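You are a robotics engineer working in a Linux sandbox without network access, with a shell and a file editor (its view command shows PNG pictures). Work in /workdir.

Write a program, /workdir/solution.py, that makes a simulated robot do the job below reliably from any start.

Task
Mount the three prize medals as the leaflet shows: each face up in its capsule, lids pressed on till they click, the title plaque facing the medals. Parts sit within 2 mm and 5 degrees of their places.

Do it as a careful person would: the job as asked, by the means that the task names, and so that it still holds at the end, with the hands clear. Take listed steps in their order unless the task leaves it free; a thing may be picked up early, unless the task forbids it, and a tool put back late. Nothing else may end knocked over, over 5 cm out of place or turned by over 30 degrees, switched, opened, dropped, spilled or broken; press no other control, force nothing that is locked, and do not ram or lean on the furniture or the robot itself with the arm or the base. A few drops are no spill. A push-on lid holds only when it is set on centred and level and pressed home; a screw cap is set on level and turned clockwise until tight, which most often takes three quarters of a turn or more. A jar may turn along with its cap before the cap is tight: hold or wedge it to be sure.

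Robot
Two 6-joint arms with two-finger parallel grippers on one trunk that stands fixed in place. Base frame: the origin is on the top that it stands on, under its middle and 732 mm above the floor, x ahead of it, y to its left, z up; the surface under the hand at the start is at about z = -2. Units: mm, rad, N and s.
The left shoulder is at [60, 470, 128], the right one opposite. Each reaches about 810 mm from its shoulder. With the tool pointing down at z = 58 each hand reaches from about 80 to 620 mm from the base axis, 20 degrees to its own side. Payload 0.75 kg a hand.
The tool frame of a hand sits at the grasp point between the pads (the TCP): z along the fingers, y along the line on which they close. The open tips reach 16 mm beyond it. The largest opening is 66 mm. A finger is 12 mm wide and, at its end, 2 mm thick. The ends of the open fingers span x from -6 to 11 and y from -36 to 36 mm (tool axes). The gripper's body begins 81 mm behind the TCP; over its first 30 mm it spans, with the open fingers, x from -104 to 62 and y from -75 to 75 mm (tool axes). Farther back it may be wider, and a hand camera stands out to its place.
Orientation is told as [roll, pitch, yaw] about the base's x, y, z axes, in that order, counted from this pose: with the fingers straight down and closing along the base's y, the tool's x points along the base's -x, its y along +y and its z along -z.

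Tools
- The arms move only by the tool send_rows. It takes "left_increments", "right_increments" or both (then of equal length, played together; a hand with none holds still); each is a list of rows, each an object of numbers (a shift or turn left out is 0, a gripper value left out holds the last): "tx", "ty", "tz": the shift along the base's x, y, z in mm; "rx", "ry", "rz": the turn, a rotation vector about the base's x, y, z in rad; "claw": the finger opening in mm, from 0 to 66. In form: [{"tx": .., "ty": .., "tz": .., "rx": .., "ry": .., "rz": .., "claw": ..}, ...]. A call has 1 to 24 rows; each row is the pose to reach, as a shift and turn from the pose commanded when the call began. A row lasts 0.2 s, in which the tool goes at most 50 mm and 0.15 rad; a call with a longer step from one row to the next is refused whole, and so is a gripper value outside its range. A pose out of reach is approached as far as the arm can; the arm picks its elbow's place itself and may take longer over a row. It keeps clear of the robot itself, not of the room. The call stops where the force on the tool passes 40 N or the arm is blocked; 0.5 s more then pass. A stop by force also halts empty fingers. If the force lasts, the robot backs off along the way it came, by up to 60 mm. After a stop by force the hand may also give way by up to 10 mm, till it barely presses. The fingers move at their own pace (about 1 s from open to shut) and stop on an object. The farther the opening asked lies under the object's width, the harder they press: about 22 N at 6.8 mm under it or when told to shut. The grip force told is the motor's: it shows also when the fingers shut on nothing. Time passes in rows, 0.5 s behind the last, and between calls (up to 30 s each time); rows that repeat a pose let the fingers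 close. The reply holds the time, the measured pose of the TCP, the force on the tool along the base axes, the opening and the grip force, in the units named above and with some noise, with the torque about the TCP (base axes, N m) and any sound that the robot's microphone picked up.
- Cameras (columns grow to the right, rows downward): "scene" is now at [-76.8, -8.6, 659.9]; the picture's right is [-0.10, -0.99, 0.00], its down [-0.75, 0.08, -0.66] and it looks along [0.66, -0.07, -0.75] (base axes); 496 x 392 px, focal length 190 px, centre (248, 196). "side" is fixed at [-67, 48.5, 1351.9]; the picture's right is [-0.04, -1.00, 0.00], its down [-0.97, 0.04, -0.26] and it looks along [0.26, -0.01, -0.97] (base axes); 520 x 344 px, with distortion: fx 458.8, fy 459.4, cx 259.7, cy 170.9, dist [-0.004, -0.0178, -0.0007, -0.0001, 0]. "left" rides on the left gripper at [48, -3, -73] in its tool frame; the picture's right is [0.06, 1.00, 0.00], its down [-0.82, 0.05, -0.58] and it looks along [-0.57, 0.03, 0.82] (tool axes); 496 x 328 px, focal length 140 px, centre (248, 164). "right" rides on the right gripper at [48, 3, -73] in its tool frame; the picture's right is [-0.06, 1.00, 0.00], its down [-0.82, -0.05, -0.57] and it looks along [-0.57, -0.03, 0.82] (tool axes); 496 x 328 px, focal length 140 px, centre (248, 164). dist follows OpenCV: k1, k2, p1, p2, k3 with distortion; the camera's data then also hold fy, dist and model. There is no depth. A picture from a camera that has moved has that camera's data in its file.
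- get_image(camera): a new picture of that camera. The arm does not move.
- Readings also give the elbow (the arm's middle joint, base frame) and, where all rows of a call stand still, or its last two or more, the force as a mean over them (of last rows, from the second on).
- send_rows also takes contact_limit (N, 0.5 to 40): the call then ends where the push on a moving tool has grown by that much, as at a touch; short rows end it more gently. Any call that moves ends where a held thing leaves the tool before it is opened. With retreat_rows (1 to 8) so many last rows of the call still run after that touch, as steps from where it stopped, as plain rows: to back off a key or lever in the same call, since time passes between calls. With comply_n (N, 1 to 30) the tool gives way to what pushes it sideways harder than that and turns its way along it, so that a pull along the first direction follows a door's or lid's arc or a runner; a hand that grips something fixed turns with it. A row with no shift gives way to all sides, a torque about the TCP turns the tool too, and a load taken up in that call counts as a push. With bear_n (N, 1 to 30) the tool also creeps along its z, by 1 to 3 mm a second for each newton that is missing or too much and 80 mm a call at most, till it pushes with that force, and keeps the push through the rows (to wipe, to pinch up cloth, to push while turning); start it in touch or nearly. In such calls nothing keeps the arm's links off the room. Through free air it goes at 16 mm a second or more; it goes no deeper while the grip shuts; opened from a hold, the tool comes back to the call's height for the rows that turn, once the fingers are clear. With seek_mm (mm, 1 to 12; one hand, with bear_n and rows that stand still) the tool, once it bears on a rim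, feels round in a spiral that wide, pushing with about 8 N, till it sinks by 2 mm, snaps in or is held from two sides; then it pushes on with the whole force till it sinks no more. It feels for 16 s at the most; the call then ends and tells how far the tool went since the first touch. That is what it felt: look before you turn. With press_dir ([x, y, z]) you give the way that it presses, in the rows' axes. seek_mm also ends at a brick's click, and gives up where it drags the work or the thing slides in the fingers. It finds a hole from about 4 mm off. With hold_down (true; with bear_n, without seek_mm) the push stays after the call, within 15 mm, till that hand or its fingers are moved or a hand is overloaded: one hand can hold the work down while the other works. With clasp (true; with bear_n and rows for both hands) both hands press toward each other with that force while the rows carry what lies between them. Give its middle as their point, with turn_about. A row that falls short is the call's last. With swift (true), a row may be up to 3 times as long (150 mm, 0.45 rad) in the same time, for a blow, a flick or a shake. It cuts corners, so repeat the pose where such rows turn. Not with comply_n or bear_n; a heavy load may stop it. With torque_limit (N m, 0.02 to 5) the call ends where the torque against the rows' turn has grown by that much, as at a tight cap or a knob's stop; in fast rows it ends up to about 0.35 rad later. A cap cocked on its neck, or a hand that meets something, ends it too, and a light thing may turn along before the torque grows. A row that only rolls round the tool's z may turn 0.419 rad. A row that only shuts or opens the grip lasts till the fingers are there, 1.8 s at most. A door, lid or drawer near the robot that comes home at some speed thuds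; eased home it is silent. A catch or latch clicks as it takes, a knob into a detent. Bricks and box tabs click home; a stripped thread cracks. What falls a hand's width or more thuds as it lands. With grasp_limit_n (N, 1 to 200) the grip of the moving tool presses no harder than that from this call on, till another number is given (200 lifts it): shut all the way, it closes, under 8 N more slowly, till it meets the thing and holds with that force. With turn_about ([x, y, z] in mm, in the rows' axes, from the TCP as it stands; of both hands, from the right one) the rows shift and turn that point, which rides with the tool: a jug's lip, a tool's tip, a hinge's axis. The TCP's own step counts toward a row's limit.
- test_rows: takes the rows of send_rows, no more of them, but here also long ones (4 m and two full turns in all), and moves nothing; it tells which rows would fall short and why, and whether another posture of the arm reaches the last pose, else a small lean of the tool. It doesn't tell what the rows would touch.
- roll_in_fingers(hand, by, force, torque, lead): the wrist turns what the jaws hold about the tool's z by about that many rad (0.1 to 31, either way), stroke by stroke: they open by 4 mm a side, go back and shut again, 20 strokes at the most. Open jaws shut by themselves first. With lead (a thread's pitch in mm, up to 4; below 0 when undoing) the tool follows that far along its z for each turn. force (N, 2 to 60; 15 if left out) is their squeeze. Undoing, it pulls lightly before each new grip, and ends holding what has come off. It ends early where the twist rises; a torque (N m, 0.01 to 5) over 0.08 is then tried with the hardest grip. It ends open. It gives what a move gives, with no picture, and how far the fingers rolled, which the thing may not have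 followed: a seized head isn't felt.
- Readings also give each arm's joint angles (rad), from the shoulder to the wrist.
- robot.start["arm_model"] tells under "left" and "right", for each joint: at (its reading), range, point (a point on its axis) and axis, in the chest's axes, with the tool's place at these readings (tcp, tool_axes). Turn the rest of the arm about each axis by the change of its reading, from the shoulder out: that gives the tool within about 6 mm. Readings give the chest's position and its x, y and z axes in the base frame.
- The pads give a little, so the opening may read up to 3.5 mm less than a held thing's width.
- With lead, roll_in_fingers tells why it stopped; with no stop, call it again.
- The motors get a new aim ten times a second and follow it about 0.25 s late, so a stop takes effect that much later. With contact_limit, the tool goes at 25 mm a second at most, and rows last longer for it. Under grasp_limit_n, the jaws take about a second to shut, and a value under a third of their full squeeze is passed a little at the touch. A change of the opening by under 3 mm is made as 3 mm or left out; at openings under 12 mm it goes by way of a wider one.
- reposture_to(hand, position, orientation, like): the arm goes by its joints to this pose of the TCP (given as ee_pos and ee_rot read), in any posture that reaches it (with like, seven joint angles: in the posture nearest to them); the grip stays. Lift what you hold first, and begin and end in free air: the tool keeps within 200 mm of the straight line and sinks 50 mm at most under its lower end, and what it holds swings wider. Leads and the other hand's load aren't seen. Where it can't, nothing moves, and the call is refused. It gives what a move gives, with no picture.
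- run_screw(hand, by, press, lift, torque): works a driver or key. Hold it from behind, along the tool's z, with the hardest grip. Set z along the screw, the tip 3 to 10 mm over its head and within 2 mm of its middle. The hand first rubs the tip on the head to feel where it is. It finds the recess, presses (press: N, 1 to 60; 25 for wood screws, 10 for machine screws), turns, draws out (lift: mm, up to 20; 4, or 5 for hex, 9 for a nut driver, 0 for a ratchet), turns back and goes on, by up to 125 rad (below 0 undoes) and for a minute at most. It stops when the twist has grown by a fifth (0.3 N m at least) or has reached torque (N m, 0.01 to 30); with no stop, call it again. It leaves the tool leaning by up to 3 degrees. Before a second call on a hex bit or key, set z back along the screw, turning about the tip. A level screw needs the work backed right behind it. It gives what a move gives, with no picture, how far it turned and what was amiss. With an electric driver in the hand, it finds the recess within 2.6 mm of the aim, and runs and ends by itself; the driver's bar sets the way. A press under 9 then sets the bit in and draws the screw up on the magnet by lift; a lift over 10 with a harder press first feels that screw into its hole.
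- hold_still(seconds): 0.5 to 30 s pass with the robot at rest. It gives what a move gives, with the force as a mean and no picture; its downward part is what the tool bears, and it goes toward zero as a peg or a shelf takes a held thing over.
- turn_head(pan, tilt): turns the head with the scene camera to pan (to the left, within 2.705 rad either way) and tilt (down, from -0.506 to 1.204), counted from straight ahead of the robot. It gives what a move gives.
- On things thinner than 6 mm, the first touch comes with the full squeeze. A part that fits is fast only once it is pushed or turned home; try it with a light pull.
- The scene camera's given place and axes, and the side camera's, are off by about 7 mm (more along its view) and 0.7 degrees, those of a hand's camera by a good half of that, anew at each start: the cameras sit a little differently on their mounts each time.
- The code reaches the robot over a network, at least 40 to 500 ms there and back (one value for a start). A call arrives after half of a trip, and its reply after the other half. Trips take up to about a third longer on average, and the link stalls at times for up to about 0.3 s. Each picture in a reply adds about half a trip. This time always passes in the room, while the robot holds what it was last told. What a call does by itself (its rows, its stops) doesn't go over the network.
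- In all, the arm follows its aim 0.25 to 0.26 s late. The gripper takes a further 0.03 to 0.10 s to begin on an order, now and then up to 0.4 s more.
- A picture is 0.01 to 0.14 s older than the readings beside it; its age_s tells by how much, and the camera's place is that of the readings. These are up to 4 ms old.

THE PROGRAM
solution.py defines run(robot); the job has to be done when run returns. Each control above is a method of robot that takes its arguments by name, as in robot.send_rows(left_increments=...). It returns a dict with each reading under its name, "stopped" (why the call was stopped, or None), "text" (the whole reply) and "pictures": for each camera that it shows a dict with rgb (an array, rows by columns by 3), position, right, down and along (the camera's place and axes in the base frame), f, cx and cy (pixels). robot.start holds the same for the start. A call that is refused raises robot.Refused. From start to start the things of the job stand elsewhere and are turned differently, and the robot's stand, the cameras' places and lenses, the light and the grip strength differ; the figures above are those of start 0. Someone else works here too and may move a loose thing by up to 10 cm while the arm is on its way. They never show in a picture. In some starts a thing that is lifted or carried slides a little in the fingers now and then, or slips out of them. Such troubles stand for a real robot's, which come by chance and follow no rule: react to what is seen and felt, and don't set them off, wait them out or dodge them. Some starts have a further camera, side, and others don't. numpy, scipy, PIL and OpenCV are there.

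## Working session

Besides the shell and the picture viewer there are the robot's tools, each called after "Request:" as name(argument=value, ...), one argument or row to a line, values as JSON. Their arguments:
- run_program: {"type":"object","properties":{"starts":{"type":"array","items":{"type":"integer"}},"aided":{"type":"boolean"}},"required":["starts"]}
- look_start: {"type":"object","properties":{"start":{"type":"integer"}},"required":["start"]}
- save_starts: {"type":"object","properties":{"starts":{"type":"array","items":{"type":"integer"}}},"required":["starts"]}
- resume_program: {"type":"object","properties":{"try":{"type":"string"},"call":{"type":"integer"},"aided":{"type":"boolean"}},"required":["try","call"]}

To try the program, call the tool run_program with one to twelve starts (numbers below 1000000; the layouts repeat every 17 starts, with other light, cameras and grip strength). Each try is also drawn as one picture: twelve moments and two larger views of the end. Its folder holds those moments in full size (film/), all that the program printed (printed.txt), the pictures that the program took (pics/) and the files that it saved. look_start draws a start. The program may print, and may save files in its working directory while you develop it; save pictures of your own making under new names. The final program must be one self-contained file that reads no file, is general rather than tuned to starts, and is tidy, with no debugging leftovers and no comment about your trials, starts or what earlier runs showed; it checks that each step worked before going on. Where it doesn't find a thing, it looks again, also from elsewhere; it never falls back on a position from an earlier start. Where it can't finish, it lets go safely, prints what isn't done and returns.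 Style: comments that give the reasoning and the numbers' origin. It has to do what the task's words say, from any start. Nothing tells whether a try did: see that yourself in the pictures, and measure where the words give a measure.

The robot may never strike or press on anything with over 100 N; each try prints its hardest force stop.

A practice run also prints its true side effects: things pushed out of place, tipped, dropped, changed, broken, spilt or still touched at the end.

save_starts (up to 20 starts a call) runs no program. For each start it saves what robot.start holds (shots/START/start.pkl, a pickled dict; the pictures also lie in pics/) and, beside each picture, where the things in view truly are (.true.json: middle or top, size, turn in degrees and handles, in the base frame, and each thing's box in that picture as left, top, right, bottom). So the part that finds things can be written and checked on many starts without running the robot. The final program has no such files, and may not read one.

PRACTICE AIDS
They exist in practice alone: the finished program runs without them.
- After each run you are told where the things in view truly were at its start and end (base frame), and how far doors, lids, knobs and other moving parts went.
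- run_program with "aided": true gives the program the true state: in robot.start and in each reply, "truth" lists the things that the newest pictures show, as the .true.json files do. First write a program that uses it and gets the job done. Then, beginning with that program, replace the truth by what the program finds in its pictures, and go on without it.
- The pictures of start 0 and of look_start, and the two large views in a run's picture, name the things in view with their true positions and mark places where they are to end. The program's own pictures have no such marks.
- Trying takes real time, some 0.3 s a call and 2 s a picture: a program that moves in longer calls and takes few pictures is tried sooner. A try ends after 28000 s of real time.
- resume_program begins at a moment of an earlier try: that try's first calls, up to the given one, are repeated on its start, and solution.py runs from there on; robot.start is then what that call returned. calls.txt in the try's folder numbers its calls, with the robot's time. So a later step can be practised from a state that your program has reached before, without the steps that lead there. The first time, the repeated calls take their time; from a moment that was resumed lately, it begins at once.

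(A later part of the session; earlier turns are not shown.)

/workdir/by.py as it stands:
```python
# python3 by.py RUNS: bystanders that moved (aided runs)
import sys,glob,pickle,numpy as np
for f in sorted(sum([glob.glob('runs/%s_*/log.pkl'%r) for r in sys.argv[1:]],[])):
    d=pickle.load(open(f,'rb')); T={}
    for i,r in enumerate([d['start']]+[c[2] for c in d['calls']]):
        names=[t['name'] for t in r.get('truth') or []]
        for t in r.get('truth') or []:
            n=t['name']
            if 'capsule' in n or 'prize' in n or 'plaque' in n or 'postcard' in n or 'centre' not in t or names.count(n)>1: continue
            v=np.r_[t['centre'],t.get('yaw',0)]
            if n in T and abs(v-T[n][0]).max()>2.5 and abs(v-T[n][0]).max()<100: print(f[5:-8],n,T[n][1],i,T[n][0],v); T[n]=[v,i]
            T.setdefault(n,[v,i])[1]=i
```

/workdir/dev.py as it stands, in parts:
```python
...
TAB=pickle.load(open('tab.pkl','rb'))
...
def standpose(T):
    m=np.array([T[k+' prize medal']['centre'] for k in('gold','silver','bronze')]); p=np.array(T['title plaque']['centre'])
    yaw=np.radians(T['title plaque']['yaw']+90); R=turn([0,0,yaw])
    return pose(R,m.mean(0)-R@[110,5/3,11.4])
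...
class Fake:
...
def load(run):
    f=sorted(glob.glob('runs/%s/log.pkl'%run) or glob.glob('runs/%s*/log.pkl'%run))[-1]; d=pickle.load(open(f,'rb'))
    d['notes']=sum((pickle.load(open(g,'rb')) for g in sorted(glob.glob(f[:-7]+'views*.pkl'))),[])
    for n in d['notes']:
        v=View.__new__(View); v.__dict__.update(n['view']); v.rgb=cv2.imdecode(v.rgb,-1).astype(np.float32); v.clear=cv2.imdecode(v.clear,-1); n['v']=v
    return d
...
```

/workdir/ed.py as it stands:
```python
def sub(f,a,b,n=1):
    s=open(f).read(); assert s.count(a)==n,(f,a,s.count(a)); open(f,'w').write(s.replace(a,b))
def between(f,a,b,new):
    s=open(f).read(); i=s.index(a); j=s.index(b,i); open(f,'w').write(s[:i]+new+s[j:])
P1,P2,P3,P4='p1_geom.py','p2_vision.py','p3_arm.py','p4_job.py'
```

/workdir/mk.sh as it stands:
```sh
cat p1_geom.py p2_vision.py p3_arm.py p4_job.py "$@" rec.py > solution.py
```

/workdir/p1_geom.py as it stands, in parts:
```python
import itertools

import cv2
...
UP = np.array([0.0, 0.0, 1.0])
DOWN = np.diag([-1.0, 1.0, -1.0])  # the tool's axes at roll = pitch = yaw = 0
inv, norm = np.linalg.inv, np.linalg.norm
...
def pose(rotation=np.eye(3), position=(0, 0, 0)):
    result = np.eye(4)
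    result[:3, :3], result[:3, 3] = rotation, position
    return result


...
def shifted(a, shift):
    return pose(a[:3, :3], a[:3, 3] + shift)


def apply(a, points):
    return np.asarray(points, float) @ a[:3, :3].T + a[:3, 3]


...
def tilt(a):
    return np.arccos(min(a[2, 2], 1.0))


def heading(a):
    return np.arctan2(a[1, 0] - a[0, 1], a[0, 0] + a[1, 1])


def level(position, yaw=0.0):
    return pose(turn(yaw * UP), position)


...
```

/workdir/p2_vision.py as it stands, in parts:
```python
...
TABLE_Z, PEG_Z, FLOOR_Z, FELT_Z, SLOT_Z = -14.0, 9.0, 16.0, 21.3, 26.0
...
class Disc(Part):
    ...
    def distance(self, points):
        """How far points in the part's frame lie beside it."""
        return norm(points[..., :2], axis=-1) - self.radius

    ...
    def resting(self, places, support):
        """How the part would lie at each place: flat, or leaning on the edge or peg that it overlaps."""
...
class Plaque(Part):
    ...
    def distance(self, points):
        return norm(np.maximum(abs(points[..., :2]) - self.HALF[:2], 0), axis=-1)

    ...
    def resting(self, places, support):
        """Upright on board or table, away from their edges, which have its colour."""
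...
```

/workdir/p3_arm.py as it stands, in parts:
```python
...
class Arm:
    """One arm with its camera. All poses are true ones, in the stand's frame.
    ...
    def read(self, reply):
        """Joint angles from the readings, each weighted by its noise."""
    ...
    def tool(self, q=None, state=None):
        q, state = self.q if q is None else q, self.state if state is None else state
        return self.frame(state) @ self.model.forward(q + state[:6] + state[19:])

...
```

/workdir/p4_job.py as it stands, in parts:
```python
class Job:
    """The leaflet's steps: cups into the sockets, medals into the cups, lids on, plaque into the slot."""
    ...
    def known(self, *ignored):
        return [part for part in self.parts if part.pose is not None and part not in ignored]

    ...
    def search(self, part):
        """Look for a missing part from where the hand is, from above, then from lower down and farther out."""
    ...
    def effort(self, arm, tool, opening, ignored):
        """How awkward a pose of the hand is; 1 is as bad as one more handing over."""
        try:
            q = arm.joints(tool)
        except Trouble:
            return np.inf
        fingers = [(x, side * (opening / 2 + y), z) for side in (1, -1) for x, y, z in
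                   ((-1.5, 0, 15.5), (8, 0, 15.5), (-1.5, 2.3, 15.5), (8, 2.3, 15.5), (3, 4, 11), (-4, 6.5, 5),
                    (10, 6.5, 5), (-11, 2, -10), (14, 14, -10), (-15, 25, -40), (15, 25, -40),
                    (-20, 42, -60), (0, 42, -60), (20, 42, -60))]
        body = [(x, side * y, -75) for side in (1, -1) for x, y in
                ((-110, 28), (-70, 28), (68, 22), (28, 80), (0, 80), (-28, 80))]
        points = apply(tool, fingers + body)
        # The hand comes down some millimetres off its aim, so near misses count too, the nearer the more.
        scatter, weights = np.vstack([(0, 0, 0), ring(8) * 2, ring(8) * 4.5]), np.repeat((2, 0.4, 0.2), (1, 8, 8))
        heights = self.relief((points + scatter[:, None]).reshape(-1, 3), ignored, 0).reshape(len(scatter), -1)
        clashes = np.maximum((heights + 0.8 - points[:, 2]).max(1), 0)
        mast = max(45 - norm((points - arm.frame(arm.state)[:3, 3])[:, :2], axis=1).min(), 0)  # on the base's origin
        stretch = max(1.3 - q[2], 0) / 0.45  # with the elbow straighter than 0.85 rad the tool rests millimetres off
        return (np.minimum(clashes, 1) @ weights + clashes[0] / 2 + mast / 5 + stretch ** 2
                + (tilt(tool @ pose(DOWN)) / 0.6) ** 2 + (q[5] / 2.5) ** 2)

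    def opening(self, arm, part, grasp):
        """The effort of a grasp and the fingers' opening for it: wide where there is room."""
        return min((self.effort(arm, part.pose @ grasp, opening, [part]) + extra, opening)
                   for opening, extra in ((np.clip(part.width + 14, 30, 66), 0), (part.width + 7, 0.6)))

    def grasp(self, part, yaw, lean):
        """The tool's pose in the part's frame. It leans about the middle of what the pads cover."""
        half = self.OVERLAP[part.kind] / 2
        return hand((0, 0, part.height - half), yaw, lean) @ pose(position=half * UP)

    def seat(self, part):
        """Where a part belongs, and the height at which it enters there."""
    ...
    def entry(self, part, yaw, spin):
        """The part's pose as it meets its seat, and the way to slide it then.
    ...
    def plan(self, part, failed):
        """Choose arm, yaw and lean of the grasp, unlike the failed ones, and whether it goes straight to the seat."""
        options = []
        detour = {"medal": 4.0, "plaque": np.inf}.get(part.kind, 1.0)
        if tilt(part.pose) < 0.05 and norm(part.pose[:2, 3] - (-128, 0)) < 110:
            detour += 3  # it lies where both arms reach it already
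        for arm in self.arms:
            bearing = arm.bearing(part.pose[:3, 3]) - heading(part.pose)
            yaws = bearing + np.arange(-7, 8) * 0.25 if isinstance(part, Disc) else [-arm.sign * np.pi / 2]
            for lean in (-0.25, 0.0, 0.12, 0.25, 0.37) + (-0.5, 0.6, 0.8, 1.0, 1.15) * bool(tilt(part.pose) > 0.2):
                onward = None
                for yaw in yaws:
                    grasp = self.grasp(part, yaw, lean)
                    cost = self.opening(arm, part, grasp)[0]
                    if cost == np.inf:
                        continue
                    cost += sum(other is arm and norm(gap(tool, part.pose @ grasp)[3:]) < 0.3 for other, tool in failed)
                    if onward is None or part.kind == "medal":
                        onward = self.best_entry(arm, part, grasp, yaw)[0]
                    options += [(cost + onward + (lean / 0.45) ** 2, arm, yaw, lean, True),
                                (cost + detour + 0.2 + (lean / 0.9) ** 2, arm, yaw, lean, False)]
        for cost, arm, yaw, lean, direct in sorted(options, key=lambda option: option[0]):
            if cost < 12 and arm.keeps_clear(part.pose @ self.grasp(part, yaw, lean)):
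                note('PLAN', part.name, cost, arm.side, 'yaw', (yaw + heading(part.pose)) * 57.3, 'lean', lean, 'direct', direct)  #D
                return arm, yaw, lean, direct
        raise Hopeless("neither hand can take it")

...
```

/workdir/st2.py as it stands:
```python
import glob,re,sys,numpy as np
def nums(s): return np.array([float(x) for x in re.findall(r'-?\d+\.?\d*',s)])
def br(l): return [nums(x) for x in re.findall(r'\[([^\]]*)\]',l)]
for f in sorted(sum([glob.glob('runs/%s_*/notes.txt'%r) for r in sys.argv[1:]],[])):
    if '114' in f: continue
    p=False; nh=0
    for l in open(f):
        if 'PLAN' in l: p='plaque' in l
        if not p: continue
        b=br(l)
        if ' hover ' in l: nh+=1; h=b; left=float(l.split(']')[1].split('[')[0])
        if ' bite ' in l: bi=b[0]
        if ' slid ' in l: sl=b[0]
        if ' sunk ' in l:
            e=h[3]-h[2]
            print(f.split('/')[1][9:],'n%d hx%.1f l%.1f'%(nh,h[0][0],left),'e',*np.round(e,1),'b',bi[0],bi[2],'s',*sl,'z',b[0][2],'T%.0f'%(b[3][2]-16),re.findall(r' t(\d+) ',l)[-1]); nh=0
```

```bash
cd /workdir && mkdir -p old/v6 && cp p?_*.py old/v6/; cat t.py; cat > x1.py <<'E'
exec(open('dev.py').read())
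np.set_printoptions(precision=0,suppress=True)
for k in range(17):
    T=TAB[k]; S=standpose(T)
    print(k,S[:2,3],round(heading(S)*57.3),*['%s%d,%d'%(s[0],*apply(inv(S),T[s+' capsule '+n]['centre'])[:2]) for n in ('cup','lid') for s in ('small','medium','large') if s+' capsule '+n in T])
E
python3 x1.py
```

```text
exec(open('dev.py').read())
import time
def tn(p): return 'title plaque' if p.kind=='plaque' else dict(small='bronze',medium='silver',large='gold')[p.size]+' prize medal' if p.kind=='medal' else f'{p.size} capsule {p.kind}'
_note=note; Arm.keeps_clear=lambda s,t:True
for L in (map(int,sys.argv[1:]) if sys.argv[1:] else range(17)):
    s=pickle.load(open('shots/%d/start.pkl'%L,'rb')); J=Job(Fake(s)); T=TAB[L]; Si=inv(standpose(T)); note=lambda *a:None
    for a in J.arms: a.base=Si
    J.parts=[p for p in J.parts if p.kind!='capsule']
    for p in J.parts:
        t=T[tn(p)]; c=apply(Si,t['centre']); P=level(c-UP*p.height/2)
        if t['tilt']>3:
            q=c*[1,1,0]; w=unit(q-np.array([np.clip(q[0],-60,150),np.clip(q[1],-290,290),0])); R=turn(np.cross(UP,w)*np.radians(t['tilt'])); P=pose(R,c-R[:,2]*p.height/2)
        p.pose=P
    o=[]; t0=time.time()
    for p in J.parts:
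        for k in range(3):
            got=[]; note=lambda *a:got.append(a)
            try: arm,yaw,lean,direct=J.plan(p,[])
            except Hopeless as e: o.append('FAIL '+p.name); break
            g=got[0]; o.append('%s%s:%s%.0f/%.0f%s(%.1f)'%(p.size[0],p.kind[0],arm.side[0].upper(),wrap(g[5]/57.3)*57.3,lean*57.3,'' if direct else '>',g[2]))
            if direct: p.pose=level(J.seat(p)[0]); break
            p.pose=level((-128,0,TABLE_Z))
    print(L,' '.join(o),'%.0fs'%(time.time()-t0))
0 [274.  14.] -6 s-55,277 m12,284 l-25,174 s128,-194 m-86,-177 l-79,-324
1 [261. -64.] -2 s-97,271 m-19,319 l61,257 s76,-167 m-84,-179 l-45,-320
2 [256.  13.] -4 s-46,257 m184,245 l39,276 s118,-224 m-85,-186 l-8,-316
3 [256.  22.] 5 s183,240 m96,305 l61,220 s137,-204 m27,-317 l-67,-303
4 [273.  -2.] -1 s169,221 m49,269 l23,190 s135,-193 m-97,-176 l-2,-306
5 [290. -92.] 0 s-57,289 m125,298 l-35,216 s102,-250 m-23,-174 l-44,-278
6 [288.   7.] -5 s-19,212 m141,303 l49,281 s143,-199 m-57,-168 l4,-349
7 [268.  60.] 4 s2,289 m-99,-70 l-67,269 s122,-220 m78,-302 l-112,-226
8 [287. -33.] -7 s-24,298 m-100,276 l61,298 s110,-224 m-10,-184 l-40,-331
9 [238. -86.] 1 s-50,283 m49,281 l-2,197 s114,-163 m52,-289 l-34,-327
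10 [262.  80.] 2 s-2,307 m71,328 l-45,164 s98,-188 m-83,-180 l-30,-299
11 [266.   3.] -6 s-75,300 m83,299 l-20,222 s117,-222 m-24,-172 l-97,-272
12 [243. -61.] -5 s-91,327 m64,228 l44,317 s102,-237 m10,-165 l-74,-275
13 [250.  49.] -3 s-2,303 m76,278 l33,207 s50,-182 m-24,-172 l-9,-295
14 [238. -57.] -7 s-96,262 m115,302 l4,169 s73,-173 m72,-254 l-73,-208
15 [241. -60.] -6 s125,317 m55,242 l22,158 s104,-181 m114,-294 l-63,-292
16 [265.  55.] 7 s-86,268 m67,303 l3,190 s95,-245 m22,-182 l-56,-277
```

```bash
cd /workdir && cat > t7.py <<'E'
exec(open('dev.py').read()); exec(open('p4_job.py').read())
Arm.keeps_clear=lambda s,t:True
seed=int(sys.argv[1]); rng=np.random.default_rng(seed); s=pickle.load(open('shots/0/start.pkl','rb'))
for it in range(int(sys.argv[2])):
    J=Job(Fake(s)); S=level((rng.uniform(232,296),rng.uniform(-98,98),10),np.radians(rng.uniform(-8,8)))
    for a in J.arms: a.base=inv(S)
    J.parts=[p for p in J.parts if p.kind!='capsule']
    for p in sorted(J.parts,key=lambda p:p.kind in('cup','lid')):
        if p.kind=='plaque': p.pose=level((133,215,0))
        elif p.kind=='medal': p.pose=level((110,dict(large=-90,small=0,medium=95)[p.size],9))
        else:
            while 1:
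                c=np.array([rng.uniform(-112,185 if p.kind=='cup' else 150),rng.uniform(158,335 if p.kind=='cup' else 350)*(1 if p.kind=='cup' else -1),0])
                if all(o.distance(c-o.pose[:3,3])>p.radius+14 for o in J.known()): break
            p.pose=p.resting(c[None],J.support)[0]
    o=[]
    for p in J.parts:
        for k in range(3):
            got=[]; note=lambda *a:got.append(a); w='%s(%d,%d t%d)'%(p.name,*p.pose[:2,3],tilt(p.pose)*57.3)
            try: arm,yaw,lean,direct=J.plan(p,[])
            except Hopeless as e: o.append('FAIL '+w); p.pose=level(J.seat(p)[0]); break
            g=got[0]
            if g[2]>5.5: o.append('%s:%s%s %.1f'%(w,arm.side[0].upper(),'' if direct else '>',g[2]))
            if direct: p.pose=level(J.seat(p)[0]); break
            p.pose=level((-128,0,TABLE_Z))
        else: o.append('LOOP '+w)
    print('%d,%d,%d'%(*S[:2,3],heading(S)*57.3),'; '.join(o),flush=True)
E
export OMP_NUM_THREADS=1 OPENBLAS_NUM_THREADS=1; (timeout 560 python3 t7.py 1 40 > o1.txt 2>&1 &) ; timeout 560 python3 t7.py 2 40 > o2.txt 2>&1; cat o1.txt o2.txt | wc -l; cat o1.txt o2.txt | awk 'NF>1'
```

```text
65
269,-85,-7 FAIL small cup(180,158 t25)
276,65,-2 small cup(178,192 t26):L> 6.0
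254,33,3 large lid(147,-342 t0):R 11.1
281,66,-2 FAIL small cup(168,177 t42)
```

```bash
cd /workdir && cat > x1.py <<'E'
exec(open('dev.py').read()); exec(open('p4_job.py').read().replace('if cost < 12 and','if cost < 1e3 and').replace("        return (np.minimum(clashes, 1) @","        global DBG; DBG=(clashes[0],np.argmax(heights[0]+.8-points[:,2]),points[np.argmax(heights[0]+.8-points[:,2])],stretch**2,tilt(tool@pose(DOWN)))\n        return (np.minimum(clashes, 1) @"))
Arm.keeps_clear=lambda s,t:True
s=pickle.load(open('shots/0/start.pkl','rb'))
for st,name,c in (((269,-85,-7),'small cup',(180,158)),((281,66,-2),'small cup',(168,177)),((254,33,3),'large lid',(147,-342)),((270,0,0),'large cup',(175,300)),((270,0,0),'medium cup',(180,280)),((270,0,0),'medium lid',(175,-200)),((270,0,0),'medium lid',(175,-300)),((270,0,0),'small cup',(200,230))):
    J=Job(Fake(s)); S=level((*st[:2],10),np.radians(st[2]))
    for a in J.arms: a.base=inv(S)
    J.parts[-1].pose=level((133,215,0)); p=[p for p in J.parts if p.name==name][0]; p.pose=p.resting(np.array([[*c,0.]]),J.support)[0]
    note=print
    try: arm,yaw,lean,_=J.plan(p,[]); J.opening(arm,p,J.grasp(p,yaw,lean)); print('   ',tilt(p.pose),DBG)
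    except Hopeless: print('none')
for k in range(17):
    T=TAB[k]; S=standpose(T)
    if 'medal leaflet' in T: t=T['medal leaflet']; print(k,apply(inv(S),t['centre']).round(),t['size'],t['yaw']-T['title plaque']['yaw'],end='; ')
E
python3 x1.py
```

```text
PLAN small cup 12.298350892040906 left yaw 4.043836766566621 lean 1.0 direct False
    0.4710407546111969 (np.float64(5.113449427691208), np.int64(16), array([193.58, 133.65,   5.27]), np.float64(0.024705666763859113), np.float64(0.5308399016404246))
PLAN small cup 10.954308452006362 left yaw -42.87155589316899 lean 0.37 direct False
    0.0 (np.float64(6.1917316604335895), np.int64(28), array([241.41, 147.06, 135.58]), 0.0, np.float64(0.36999999999999983))Traceback (most recent call last):
  File "/workdir/x1.py", line 9, in <module>
    try: arm,yaw,lean,_=J.plan(p,[]); J.opening(arm,p,J.grasp(p,yaw,lean)); print('   ',tilt(p.pose),DBG)
                        ~~~~~~^^^^^^
  File "<string>", line 279, in plan
  File "<string>", line 254, in best_entry
  File "<string>", line 234, in seat
TypeError: 'NoneType' object is not subscriptable
```

```bash
cd /workdir && cat > fin.py <<'E'
# builds the final solution.py (no dev hooks)
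import re
s='\n\n'.join(open(f).read().strip('\n')+'\n' for f in ('p1_geom.py','p2_vision.py','p3_arm.py','p4_job.py'))
s=''.join(l for l in s.splitlines(True) if not l.rstrip().endswith('#D'))
open('solution.py','w').write(s)
for i,l in enumerate(s.split('\n'),1):
    if len(l)>120: print(i,len(l),l.strip())
print(len(s.split('\n')),'lines'); compile(s,'s','exec'); assert not re.search(r'\b(note|keep|versus)\(',s)
E
python3 fin.py; python3 -m pyflakes solution.py 2>&1 | head -3; python3 -m pycodestyle --version 2>&1 | head -1
```

```text
757 124 aside = np.array([0.006, 0, 0, 0.008, 0, 0.012])  # gives the joints that a descent leaves still a side to come from
999 121 beside -= part.height * np.sin(tilt(part.pose)) + 7 * (part.kind == "plaque" and not part.seated)  # its rack
1066 121 return min((self.effort(arm, shifted(self.entry(part, *way)[0], -5 * UP) @ grasp, part.width + 6, ignored), *way)
1207 124 if norm(error[[0, 1, 3, 4, 5]] / np.repeat(limits, (1, 1, 2, 1))) < 1 + attempt / 10 and abs(left - height) < 3:
1502 lines
python3.13: No module named pyflakes
python3.13: No module named pycodestyle
```

```bash
cd /workdir && cat > e.py <<'E'
from ed import *
sub(P3,'''        aside = np.array([0.006, 0, 0, 0.008, 0, 0.012])  # gives the joints that a descent leaves still a side to come from
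''','''        aside = np.array([0.006, 0, 0, 0.008, 0, 0.012])  # joints that a descent leaves still come from one side
''')
sub(P4,'''            beside -= part.height * np.sin(tilt(part.pose)) + 7 * (part.kind == "plaque" and not part.seated)  # its rack
''','''            rack = 7 * (part.kind == "plaque" and not part.seated)
            beside -= part.height * np.sin(tilt(part.pose)) + rack
''')
sub(P4,'''        return min((self.effort(arm, shifted(self.entry(part, *way)[0], -5 * UP) @ grasp, part.width + 6, ignored), *way)
                   for way in ways)
''','''        tools = [shifted(self.entry(part, *way)[0], -5 * UP) @ grasp for way in ways]
        return min((self.effort(arm, tool, part.width + 6, ignored), *way) for tool, way in zip(tools, ways))
''')
sub(P4,'''            if norm(error[[0, 1, 3, 4, 5]] / np.repeat(limits, (1, 1, 2, 1))) < 1 + attempt / 10 and abs(left - height) < 3:
''','''            miss = norm(error[[0, 1, 3, 4, 5]] / np.repeat(limits, (1, 1, 2, 1)))
            if miss < 1 + attempt / 10 and abs(left - height) < 3:
''')
sub(P4,'if cost < 12 and','if cost < 15 and')
sub(P1,'import itertools\n','''"""Mount three prize medals on their stand, as the leaflet shows.

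The steps: cups into the sockets, medals into the cups, lids pressed on till they
click, each capsule turned till its medal reads straight, plaque into the slot.

The arm's readings are off by millimetres and the parts have 0.6 mm to spare, so
everything is measured against the stand in the hand cameras' pictures. Every step is
checked by sight, touch or sound, and after a mishap the part is sought and taken anew.
Units are mm, rad and N; a pose is a 4 x 4 matrix.
"""
import itertools
''')
E
python3 e.py && python3 fin.py && ./mk.sh && python3 -c "import solution"
```

```text
1514 lines
```

Request:
run_program(
  starts=[136,137,138,139,140,141,142,143,144,145,146,147],
  aided=true,
)

```text
start 136: the program ran to its end; ended at 842 s after 501 calls; force stops 0; side effects: none; picture: runs/026_start136/film.png
truly, at the start (base frame, mm): small capsule cup middle [248.0, 296.0, 20.0], turned -15.0 degrees; bronze prize medal middle [383.0, 2.0, 23.0], turned -96.0 degrees; large capsule cup middle [267.0, 190.0, 20.0], turned -96.0 degrees; gold prize medal middle [374.0, -87.0, 23.0], turned -96.0 degrees; medium capsule cup middle [316.0, 295.0, 20.0], turned -161.0 degrees; silver prize medal middle [393.0, 97.0, 23.0], turned -96.0 degrees; title plaque middle [428.0, 214.0, 28.0], turned -96.0 degrees; small capsule lid middle [381.0, -193.0, 16.0], turned 84.0 degrees; large capsule lid middle [161.0, -301.0, 10.0], turned -45.0 degrees; medium capsule lid middle [169.0, -154.0, 13.0], turned -169.0 degrees; medal stand middle [274.0, 13.0, 25.0], turned -96.0 degrees; medal board middle [319.0, 9.0, 10.0], turned -96.0 degrees; medal leaflet middle [584.0, -15.0, 130.0], turned -100.0 degrees; library seal press lever middle [342.0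, 584.0, 130.0], turned to -0.0 degrees (shut 0.0, open 26.0); library seal press seal die middle [369.0, 582.0, 56.0], slid to -0.0 (shut 0.0, open 16.0); sleeve heat sealer bar middle [627.0, 324.0, 94.0], turned to -0.0 degrees (shut 0.0, open 24.0)
truly, at the end (base frame, mm): small capsule cup middle [271.0, 92.0, 36.0], turned -52.0 degrees; bronze prize medal middle [270.0, 92.0, 42.0], turned -96.0 degrees; large capsule cup middle [263.0, 15.0, 36.0], turned -110.0 degrees; gold prize medal middle [263.0, 15.0, 42.0], turned -96.0 degrees; medium capsule cup middle [255.0, -63.0, 36.0], turned 144.0 degrees; silver prize medal middle [255.0, -63.0, 42.0], turned -97.0 degrees; title plaque middle [312.0, 10.0, 44.0], turned -96.0 degrees; small capsule lid middle [271.0, 92.0, 43.0], turned 109.0 degrees; large capsule lid middle [263.0, 15.0, 43.0], turned -39.0 degrees; medium capsule lid middle [255.0, -63.0, 43.0], turned 140.0 degrees; library seal press lever middle [342.0, 584.0, 130.0], turned to -0.0 degrees (shut 0.0, open 26.0); numbering press knob middle [244.0, -562.0, 73.0], turned to -0.0 degrees (shut 0.0, open 18.0); library seal press seal die middle [369.0, 582.0, 56.0], slid to -0.0 (shut 0.0, open 16.0); numbering press middle [248.0, -562.0, 41.0], turned -96.0 degrees; postage printer print key middle [531.0, -380.0, 128.0], slid to -0.0 (shut 0.0, open 3.0); library seal press middle [369.0, 582.0, 48.0], turned -96.0 degrees
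truly, parts that move: library seal press lever turns from 0 (shut) to 26 (open) degrees: -0 at the start, -0 to -0 on the way, -0 at the end; library seal press seal die slides from 0 (shut) to 16 (open) mm: -0 at the start, -0 to -0 on the way, -0 at the end; sleeve heat sealer bar turns from 0 (shut) to 24 (open) degrees: -0 at the start, -0 to -0 on the way, -0 at the end; numbering press knob turns from 0 (shut) to 18 (open) degrees: -0 at the start, -0 to -0 on the way, -0 at the end; postage printer print key slides from 0 (shut) to 3 (open) mm: -0 at the start, -0 to -0 on the way, -0 at the end; desk right top drawer slides from 0 (shut) to 360 (open) mm: 0 at the start, 0 to 0 on the way, 0 at the end
All three medals and the plaque are mounted.

start 137: the program ran to its end; ended at 697 s after 467 calls; force stops 0; side effects: none; picture: runs/026_start137/film.png
truly, at the start (base frame, mm): small capsule cup middle [173.0, 211.0, 6.0], turned -27.0 degrees; bronze prize medal middle [371.0, -68.0, 16.0], turned -92.0 degrees; large capsule cup middle [331.0, 191.0, 13.0], turned -10.0 degrees; gold prize medal middle [368.0, -158.0, 16.0], turned -92.0 degrees; medium capsule cup middle [253.0, 256.0, 9.0], turned -89.0 degrees; silver prize medal middle [374.0, 27.0, 16.0], turned -92.0 degrees; title plaque middle [401.0, 146.0, 21.0], turned -92.0 degrees; small capsule lid middle [332.0, -234.0, 9.0], turned 131.0 degrees; large capsule lid middle [204.0, -383.0, 6.0], turned 56.0 degrees; medium capsule lid middle [170.0, -241.0, 7.0], turned 43.0 degrees; postage printer print key middle [546.0, -439.0, 121.0], slid to -0.0 (shut 0.0, open 3.0); postage printer middle [558.0, -439.0, 53.0], turned -92.0 degrees; numbering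 press knob middle [273.0, -640.0, 66.0], turned to -0.0 degrees (shut 0.0, open 18.0); numbering press middle [277.0, -640.0, 34.0], turned -92.0 degrees; postcard bundle middle [564.0, -654.0, 24.0], turned -85.0 degrees; postcard bundle middle [574.0, -665.0, 46.0], turned -111.0 degrees
truly, at the end (base frame, mm): small capsule cup middle [253.0, 11.0, 29.0], turned 33.0 degrees; bronze prize medal middle [252.0, 11.0, 35.0], turned -91.0 degrees; large capsule cup middle [250.0, -64.0, 29.0], turned -43.0 degrees; gold prize medal middle [249.0, -65.0, 35.0], turned -91.0 degrees; medium capsule cup middle [248.0, -143.0, 29.0], turned -100.0 degrees; silver prize medal middle [248.0, -143.0, 35.0], turned -91.0 degrees; title plaque middle [300.0, -65.0, 37.0], turned -92.0 degrees; small capsule lid middle [253.0, 11.0, 36.0], turned 149.0 degrees; large capsule lid middle [250.0, -64.0, 36.0], turned 84.0 degrees; medium capsule lid middle [248.0, -143.0, 36.0], turned -47.0 degrees; library seal press lever middle [288.0, 510.0, 124.0], turned to -0.0 degrees (shut 0.0, open 26.0); library seal press seal die middle [315.0, 509.0, 50.0], slid to -0.0 (shut 0.0, open 16.0); library seal press middle [315.0, 509.0, 41.0], turned -92.0 degrees; numbering press knob middle [273.0, -640.0, 66.0], turned to -0.0 degrees (shut 0.0, open 18.0); postage printer print key middle [546.0, -439.0, 121.0], slid to -0.0 (shut 0.0, open 3.0); hole punch lever middle [299.0, 700.0, 66.0], turned to -0.0 degrees (shut 0.0, open 20.0)
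truly, parts that move: postage printer print key slides from 0 (shut) to 3 (open) mm: -0 at the start, -0 to -0 on the way, -0 at the end; numbering press knob turns from 0 (shut) to 18 (open) degrees: -0 at the start, -0 to -0 on the way, -0 at the end; library seal press lever turns from 0 (shut) to 26 (open) degrees: -0 at the start, -0 to -0 on the way, -0 at the end; library seal press seal die slides from 0 (shut) to 16 (open) mm: -0 at the start, -0 to -0 on the way, -0 at the end; hole punch lever turns from 0 (shut) to 20 (open) degrees: -0 at the start, -0 to -0 on the way, -0 at the end; sleeve heat sealer bar turns from 0 (shut) to 24 (open) degrees: -0 at the start, -0 to -0 on the way, -0 at the end; desk right top drawer slides from 0 (shut) to 360 (open) mm: 0 at the start, 0 to 0 on the way, 0 at the end
All three medals and the plaque are mounted.

start 138: the program ran to its end; ended at 889 s after 461 calls; force stops 0; side effects: none; picture: runs/026_start138/film.png
truly, at the start (base frame, mm): small capsule cup middle [229.0, 273.0, 13.0], turned 105.0 degrees; bronze prize medal middle [366.0, 5.0, 16.0], turned -94.0 degrees; large capsule cup middle [316.0, 286.0, 13.0], turned -2.0 degrees; gold prize medal middle [360.0, -85.0, 16.0], turned -94.0 degrees; medium capsule cup middle [458.0, 245.0, 7.0], turned 172.0 degrees; silver prize medal middle [372.0, 100.0, 16.0], turned -94.0 degrees; title plaque middle [402.0, 218.0, 20.0], turned -94.0 degrees; small capsule lid middle [359.0, -220.0, 9.0], turned 61.0 degrees; large capsule lid middle [226.0, -302.0, 7.0], turned 83.0 degrees; medium capsule lid middle [158.0, -167.0, 6.0], turned 179.0 degrees; medal stand middle [256.0, 12.0, 17.0], turned -94.0 degrees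; medal board middle [301.0, 9.0, 2.0], turned -94.0 degrees; medal leaflet middle [556.0, -55.0, 123.0], turned -97.0 degrees; library seal press lever middle [301.0, 585.0, 123.0], turned to -0.0 degrees (shut 0.0, open 26.0); library seal press seal die middle [328.0, 584.0, 49.0], slid to -0.0 (shut 0.0, open 16.0); sleeve heat sealer bar middle [597.0, 336.0, 87.0], turned to -0.0 degrees (shut 0.0, open 24.0)
truly, at the end (base frame, mm): small capsule cup middle [250.0, 89.0, 29.0], turned 90.0 degrees; bronze prize medal middle [250.0, 89.0, 34.0], turned -92.0 degrees; large capsule cup middle [246.0, 12.0, 29.0], turned -34.0 degrees; gold prize medal middle [245.0, 12.0, 34.0], turned -96.0 degrees; medium capsule cup middle [241.0, -65.0, 29.0], turned 93.0 degrees; silver prize medal middle [241.0, -66.0, 34.0], turned -95.0 degrees; title plaque middle [295.0, 10.0, 36.0], turned -94.0 degrees; small capsule lid middle [250.0, 89.0, 35.0], turned 92.0 degrees; large capsule lid middle [246.0, 12.0, 35.0], turned 164.0 degrees; medium capsule lid middle [241.0, -65.0, 35.0], turned 102.0 degrees; library seal press lever middle [301.0, 585.0, 123.0], turned to -0.0 degrees (shut 0.0, open 26.0); numbering press knob middle [250.0, -564.0, 65.0], turned to -0.0 degrees (shut 0.0, open 18.0); library seal press seal die middle [328.0, 584.0, 49.0], slid to -0.0 (shut 0.0, open 16.0); postage printer print key middle [529.0, -371.0, 120.0], slid to -0.0 (shut 0.0, open 3.0); numbering press middle [254.0, -564.0, 33.0], turned -94.0 degrees; library seal press middle [328.0, 584.0, 40.0], turned -94.0 degrees
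truly, parts that move: library seal press lever turns from 0 (shut) to 26 (open) degrees: -0 at the start, -0 to -0 on the way, -0 at the end; library seal press seal die slides from 0 (shut) to 16 (open) mm: -0 at the start, -0 to -0 on the way, -0 at the end; sleeve heat sealer bar turns from 0 (shut) to 24 (open) degrees: -0 at the start, -0 to -0 on the way, -0 at the end; numbering press knob turns from 0 (shut) to 18 (open) degrees: -0 at the start, -0 to -0 on the way, -0 at the end; postage printer print key slides from 0 (shut) to 3 (open) mm: -0 at the start, -0 to -0 on the way, -0 at the end; coin counting bank zero key slides from 0 (shut) to 3 (open) mm: -0 at the start, -0 to -0 on the way, -0 at the end; desk right top drawer slides from 0 (shut) to 360 (open) mm: 0 at the start, 0 to 0 on the way, 0 at the end
All three medals and the plaque are mounted.

start 139: the program ran to its end; ended at 610 s after 375 calls; force stops 0; side effects: none; picture: runs/026_start139/film.png
truly, at the start (base frame, mm): small capsule cup middle [418.0, 278.0, 9.0], turned 48.0 degrees; bronze prize medal middle [366.0, 32.0, 18.0], turned -85.0 degrees; large capsule cup middle [298.0, 247.0, 15.0], turned 95.0 degrees; gold prize medal middle [373.0, -58.0, 18.0], turned -85.0 degrees; medium capsule cup middle [326.0, 335.0, 15.0], turned -46.0 degrees; silver prize medal middle [358.0, 127.0, 18.0], turned -85.0 degrees; title plaque middle [371.0, 248.0, 23.0], turned -85.0 degrees; small capsule lid middle [411.0, -169.0, 11.0], turned -179.0 degrees; large capsule lid middle [215.0, -286.0, 8.0], turned 76.0 degrees; medium capsule lid middle [311.0, -292.0, 8.0], turned 14.0 degrees; medal stand middle [256.0, 23.0, 20.0], turned -85.0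 degrees; medal board middle [301.0, 27.0, 5.0], turned -85.0 degrees; medal leaflet middle [573.0, 33.0, 125.0], turned -82.0 degrees; library seal press lever middle [219.0, 597.0, 125.0], turned to -0.0 degrees (shut 0.0, open 26.0); sleeve heat sealer bar middle [547.0, 393.0, 89.0], turned to -0.0 degrees (shut 0.0, open 24.0); picture postcard middle [695.0, 244.0, 436.0], turned -85.0 degrees
truly, at the end (base frame, mm): small capsule cup middle [433.0, 268.0, 1.0], turned 65.0 degrees; bronze prize medal middle [366.0, 32.0, 18.0], turned -85.0 degrees; large capsule cup middle [245.0, 23.0, 31.0], turned 25.0 degrees; gold prize medal middle [245.0, 23.0, 37.0], turned -86.0 degrees; medium capsule cup middle [253.0, -56.0, 31.0], turned -107.0 degrees; silver prize medal middle [253.0, -56.0, 37.0], turned -85.0 degrees; title plaque middle [294.0, 27.0, 39.0], turned -85.0 degrees; small capsule lid middle [411.0, -169.0, 11.0], turned -179.0 degrees; large capsule lid middle [245.0, 23.0, 38.0], turned 48.0 degrees; medium capsule lid middle [253.0, -56.0, 38.0], turned 115.0 degrees; library seal press lever middle [219.0, 597.0, 125.0], turned to -0.0 degrees (shut 0.0, open 26.0); numbering press knob middle [332.0, -548.0, 68.0], turned to -0.0 degrees (shut 0.0, open 18.0); library seal press seal die middle [246.0, 599.0, 51.0], slid to -0.0 (shut 0.0, open 16.0); numbering press middle [336.0, -547.0, 36.0], turned -85.0 degrees; library seal press middle [246.0, 599.0, 43.0], turned -85.0 degrees; sleeve heat sealer bar middle [547.0, 393.0, 89.0], turned to -0.0 degrees (shut 0.0, open 24.0)
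truly, parts that move: library seal press lever turns from 0 (shut) to 26 (open) degrees: -0 at the start, -0 to -0 on the way, -0 at the end; sleeve heat sealer bar turns from 0 (shut) to 24 (open) degrees: -0 at the start, -0 to -0 on the way, -0 at the end; library seal press seal die slides from 0 (shut) to 16 (open) mm: -0 at the start, -0 to -0 on the way, -0 at the end; numbering press knob turns from 0 (shut) to 18 (open) degrees: -0 at the start, -0 to -0 on the way, -0 at the end; postage printer print key slides from 0 (shut) to 3 (open) mm: -0 at the start, -0 to -0 on the way, -0 at the end; desk right top drawer slides from 0 (shut) to 360 (open) mm: 66.8 at the start, 66.8 to 66.8 on the way, 66.8 at the end
small cup: neither hand can take it
Not done: small cup, small medal, small lid, small capsule

start 140: the program ran to its end; ended at 612 s after 396 calls; force stops 0; side effects: none; picture: runs/026_start140/film.png
truly, at the start (base frame, mm): small capsule cup middle [447.0, 216.0, 21.0], turned -8.0 degrees; bronze prize medal middle [383.0, -4.0, 24.0], turned -91.0 degrees; large capsule cup middle [300.0, 188.0, 21.0], turned 31.0 degrees; gold prize medal middle [381.0, -94.0, 24.0], turned -91.0 degrees; medium capsule cup middle [328.0, 267.0, 21.0], turned -106.0 degrees; silver prize medal middle [386.0, 91.0, 24.0], turned -91.0 degrees; title plaque middle [412.0, 210.0, 28.0], turned -91.0 degrees; small capsule lid middle [405.0, -198.0, 17.0], turned 82.0 degrees; large capsule lid middle [265.0, -308.0, 17.0], turned -89.0 degrees; medium capsule lid middle [173.0, -177.0, 11.0], turned -148.0 degrees; medal stand middle [273.0, -2.0, 25.0], turned -91.0 degrees; medal board middle [318.0, -3.0, 10.0], turned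 -91.0 degrees; medal leaflet middle [586.0, -49.0, 131.0], turned -95.0 degrees; sleeve heat sealer bar middle [601.0, 335.0, 95.0], turned to -0.0 degrees (shut 0.0, open 24.0); library seal press lever middle [297.0, 573.0, 131.0], turned to -0.0 degrees (shut 0.0, open 26.0); sleeve heat sealer middle [590.0, 335.0, 36.0], turned -91.0 degrees
truly, at the end (base frame, mm): small capsule cup middle [265.0, 74.0, 37.0], turned -97.0 degrees; bronze prize medal middle [264.0, 75.0, 42.0], turned -90.0 degrees; large capsule cup middle [262.0, -1.0, 37.0], turned 14.0 degrees; gold prize medal middle [262.0, -1.0, 42.0], turned -90.0 degrees; medium capsule cup middle [261.0, -79.0, 37.0], turned -101.0 degrees; silver prize medal middle [261.0, -80.0, 42.0], turned -93.0 degrees; title plaque middle [312.0, -2.0, 44.0], turned -91.0 degrees; small capsule lid middle [265.0, 74.0, 43.0], turned 99.0 degrees; large capsule lid middle [262.0, -1.0, 43.0], turned -61.0 degrees; medium capsule lid middle [261.0, -79.0, 43.0], turned -173.0 degrees; library seal press lever middle [297.0, 573.0, 131.0], turned to -0.0 degrees (shut 0.0, open 26.0); numbering press knob middle [288.0, -577.0, 73.0], turned to -0.0 degrees (shut 0.0, open 18.0); library seal press seal die middle [324.0, 572.0, 57.0], slid to -0.0 (shut 0.0, open 16.0); library seal press middle [324.0, 572.0, 48.0], turned -91.0 degrees; numbering press middle [292.0, -577.0, 41.0], turned -91.0 degrees; postage printer print key middle [560.0, -374.0, 128.0], slid to -0.0 (shut 0.0, open 3.0)
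truly, parts that move: sleeve heat sealer bar turns from 0 (shut) to 24 (open) degrees: -0 at the start, -0 to -0 on the way, -0 at the end; library seal press lever turns from 0 (shut) to 26 (open) degrees: -0 at the start, -0 to -0 on the way, -0 at the end; library seal press seal die slides from 0 (shut) to 16 (open) mm: -0 at the start, -0 to -0 on the way, -0 at the end; numbering press knob turns from 0 (shut) to 18 (open) degrees: -0 at the start, -0 to -0 on the way, -0 at the end; postage printer print key slides from 0 (shut) to 3 (open) mm: -0 at the start, -0 to -0 on the way, -0 at the end; coin counting bank zero key slides from 0 (shut) to 3 (open) mm: -0 at the start, -0 to -0 on the way, -0 at the end; desk right top drawer slides from 0 (shut) to 360 (open) mm: 0 at the start, 0 to 0 on the way, 0 at the end
All three medals and the plaque are mounted.

start 141: the program ran to its end; ended at 670 s after 439 calls; force stops 0; side effects: none; picture: runs/026_start141/film.png
truly, at the start (base frame, mm): small capsule cup middle [232.0, 197.0, 20.0], turned 96.0 degrees; bronze prize medal middle [400.0, -93.0, 23.0], turned -90.0 degrees; large capsule cup middle [254.0, 124.0, 20.0], turned -170.0 degrees; gold prize medal middle [400.0, -183.0, 23.0], turned -90.0 degrees; medium capsule cup middle [415.0, 206.0, 20.0], turned -2.0 degrees; silver prize medal middle [399.0, 2.0, 23.0], turned -90.0 degrees; title plaque middle [421.0, 123.0, 27.0], turned -90.0 degrees; small capsule lid middle [392.0, -343.0, 16.0], turned -51.0 degrees; large capsule lid middle [245.0, -370.0, 16.0], turned 61.0 degrees; medium capsule lid middle [266.0, -266.0, 16.0], turned -90.0 degrees; medal stand middle [290.0, -93.0, 24.0], turned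 -90.0 degrees; medal board middle [335.0, -93.0, 9.0], turned -90.0 degrees; medal leaflet middle [596.0, -158.0, 130.0], turned -88.0 degrees; library seal press lever middle [294.0, 482.0, 130.0], turned to -0.0 degrees (shut 0.0, open 26.0); sleeve heat sealer bar middle [606.0, 254.0, 93.0], turned to -0.0 degrees (shut 0.0, open 24.0); sleeve heat sealer middle [595.0, 254.0, 35.0], turned -90.0 degrees
truly, at the end (base frame, mm): small capsule cup middle [278.0, -18.0, 36.0], turned 87.0 degrees; bronze prize medal middle [278.0, -18.0, 41.0], turned -90.0 degrees; large capsule cup middle [279.0, -93.0, 36.0], turned 152.0 degrees; gold prize medal middle [278.0, -94.0, 41.0], turned -89.0 degrees; medium capsule cup middle [279.0, -172.0, 36.0], turned -68.0 degrees; silver prize medal middle [279.0, -172.0, 41.0], turned -91.0 degrees; title plaque middle [328.0, -93.0, 43.0], turned -89.0 degrees; small capsule lid middle [278.0, -18.0, 42.0], turned -10.0 degrees; large capsule lid middle [279.0, -93.0, 42.0], turned 94.0 degrees; medium capsule lid middle [279.0, -172.0, 42.0], turned -80.0 degrees; library seal press lever middle [294.0, 482.0, 130.0], turned to -0.0 degrees (shut 0.0, open 26.0); library seal press seal die middle [321.0, 482.0, 56.0], slid to -0.0 (shut 0.0, open 16.0); library seal press middle [321.0, 482.0, 47.0], turned -90.0 degrees; numbering press knob middle [324.0, -668.0, 72.0], turned to -0.0 degrees (shut 0.0, open 18.0); coin counting bank zero key middle [531.0, 539.0, 77.0], slid to -0.0 (shut 0.0, open 3.0); postage printer print key middle [589.0, -456.0, 127.0], slid to -0.0 (shut 0.0, open 3.0)
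truly, parts that move: library seal press lever turns from 0 (shut) to 26 (open) degrees: -0 at the start, -0 to -0 on the way, -0 at the end; sleeve heat sealer bar turns from 0 (shut) to 24 (open) degrees: -0 at the start, -0 to -0 on the way, -0 at the end; library seal press seal die slides from 0 (shut) to 16 (open) mm: -0 at the start, -0 to -0 on the way, -0 at the end; hole punch lever turns from 0 (shut) to 20 (open) degrees: -0 at the start, -0 to -0 on the way, -0 at the end; numbering press knob turns from 0 (shut) to 18 (open) degrees: -0 at the start, -0 to -0 on the way, -0 at the end; coin counting bank zero key slides from 0 (shut) to 3 (open) mm: -0 at the start, -0 to -0 on the way, -0 at the end; postage printer print key slides from 0 (shut) to 3 (open) mm: -0 at the start, -0 to -0 on the way, -0 at the end
All three medals and the plaque are mounted.

start 142: the program ran to its end; ended at 628 s after 414 calls; force stops 0; side effects: none; picture: runs/026_start142/film.png
truly, at the start (base frame, mm): small capsule cup middle [287.0, 221.0, 17.0], turned 75.0 degrees; bronze prize medal middle [398.0, -2.0, 20.0], turned -95.0 degrees; large capsule cup middle [362.0, 283.0, 17.0], turned 108.0 degrees; gold prize medal middle [389.0, -92.0, 20.0], turned -95.0 degrees; medium capsule cup middle [456.0, 297.0, 17.0], turned 98.0 degrees; silver prize medal middle [407.0, 92.0, 20.0], turned -95.0 degrees; title plaque middle [441.0, 209.0, 25.0], turned -95.0 degrees; small capsule lid middle [414.0, -204.0, 13.0], turned 114.0 degrees; large capsule lid middle [262.0, -341.0, -1.0], turned 96.0 degrees; medium capsule lid middle [216.0, -156.0, 13.0], turned 141.0 degrees; medal stand middle [288.0, 8.0, 22.0], turned -95.0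 degrees; medal board middle [333.0, 4.0, 7.0], turned -95.0 degrees; sleeve heat sealer bar middle [639.0, 321.0, 91.0], turned to -0.0 degrees (shut 0.0, open 24.0); medal leaflet middle [592.0, -28.0, 127.0], turned -99.0 degrees; library seal press lever middle [352.0, 580.0, 128.0], turned to -0.0 degrees (shut 0.0, open 26.0); sleeve heat sealer middle [628.0, 322.0, 33.0], turned -95.0 degrees
truly, at the end (base frame, mm): small capsule cup middle [286.0, 85.0, 33.0], turned 55.0 degrees; bronze prize medal middle [285.0, 85.0, 39.0], turned -95.0 degrees; large capsule cup middle [277.0, 9.0, 33.0], turned 81.0 degrees; gold prize medal middle [277.0, 9.0, 39.0], turned -95.0 degrees; medium capsule cup middle [270.0, -69.0, 33.0], turned 66.0 degrees; silver prize medal middle [270.0, -69.0, 39.0], turned -96.0 degrees; title plaque middle [327.0, 5.0, 41.0], turned -95.0 degrees; small capsule lid middle [286.0, 85.0, 40.0], turned 140.0 degrees; large capsule lid middle [277.0, 9.0, 40.0], turned 127.0 degrees; medium capsule lid middle [270.0, -69.0, 40.0], turned 140.0 degrees; library seal press lever middle [352.0, 580.0, 128.0], turned to -0.0 degrees (shut 0.0, open 26.0); numbering press knob middle [263.0, -567.0, 70.0], turned to -0.0 degrees (shut 0.0, open 18.0); library seal press seal die middle [379.0, 577.0, 54.0], slid to -0.0 (shut 0.0, open 16.0); numbering press middle [267.0, -567.0, 38.0], turned -95.0 degrees; library seal press middle [379.0, 577.0, 45.0], turned -95.0 degrees; postage printer print key middle [548.0, -383.0, 125.0], slid to -0.0 (shut 0.0, open 3.0)
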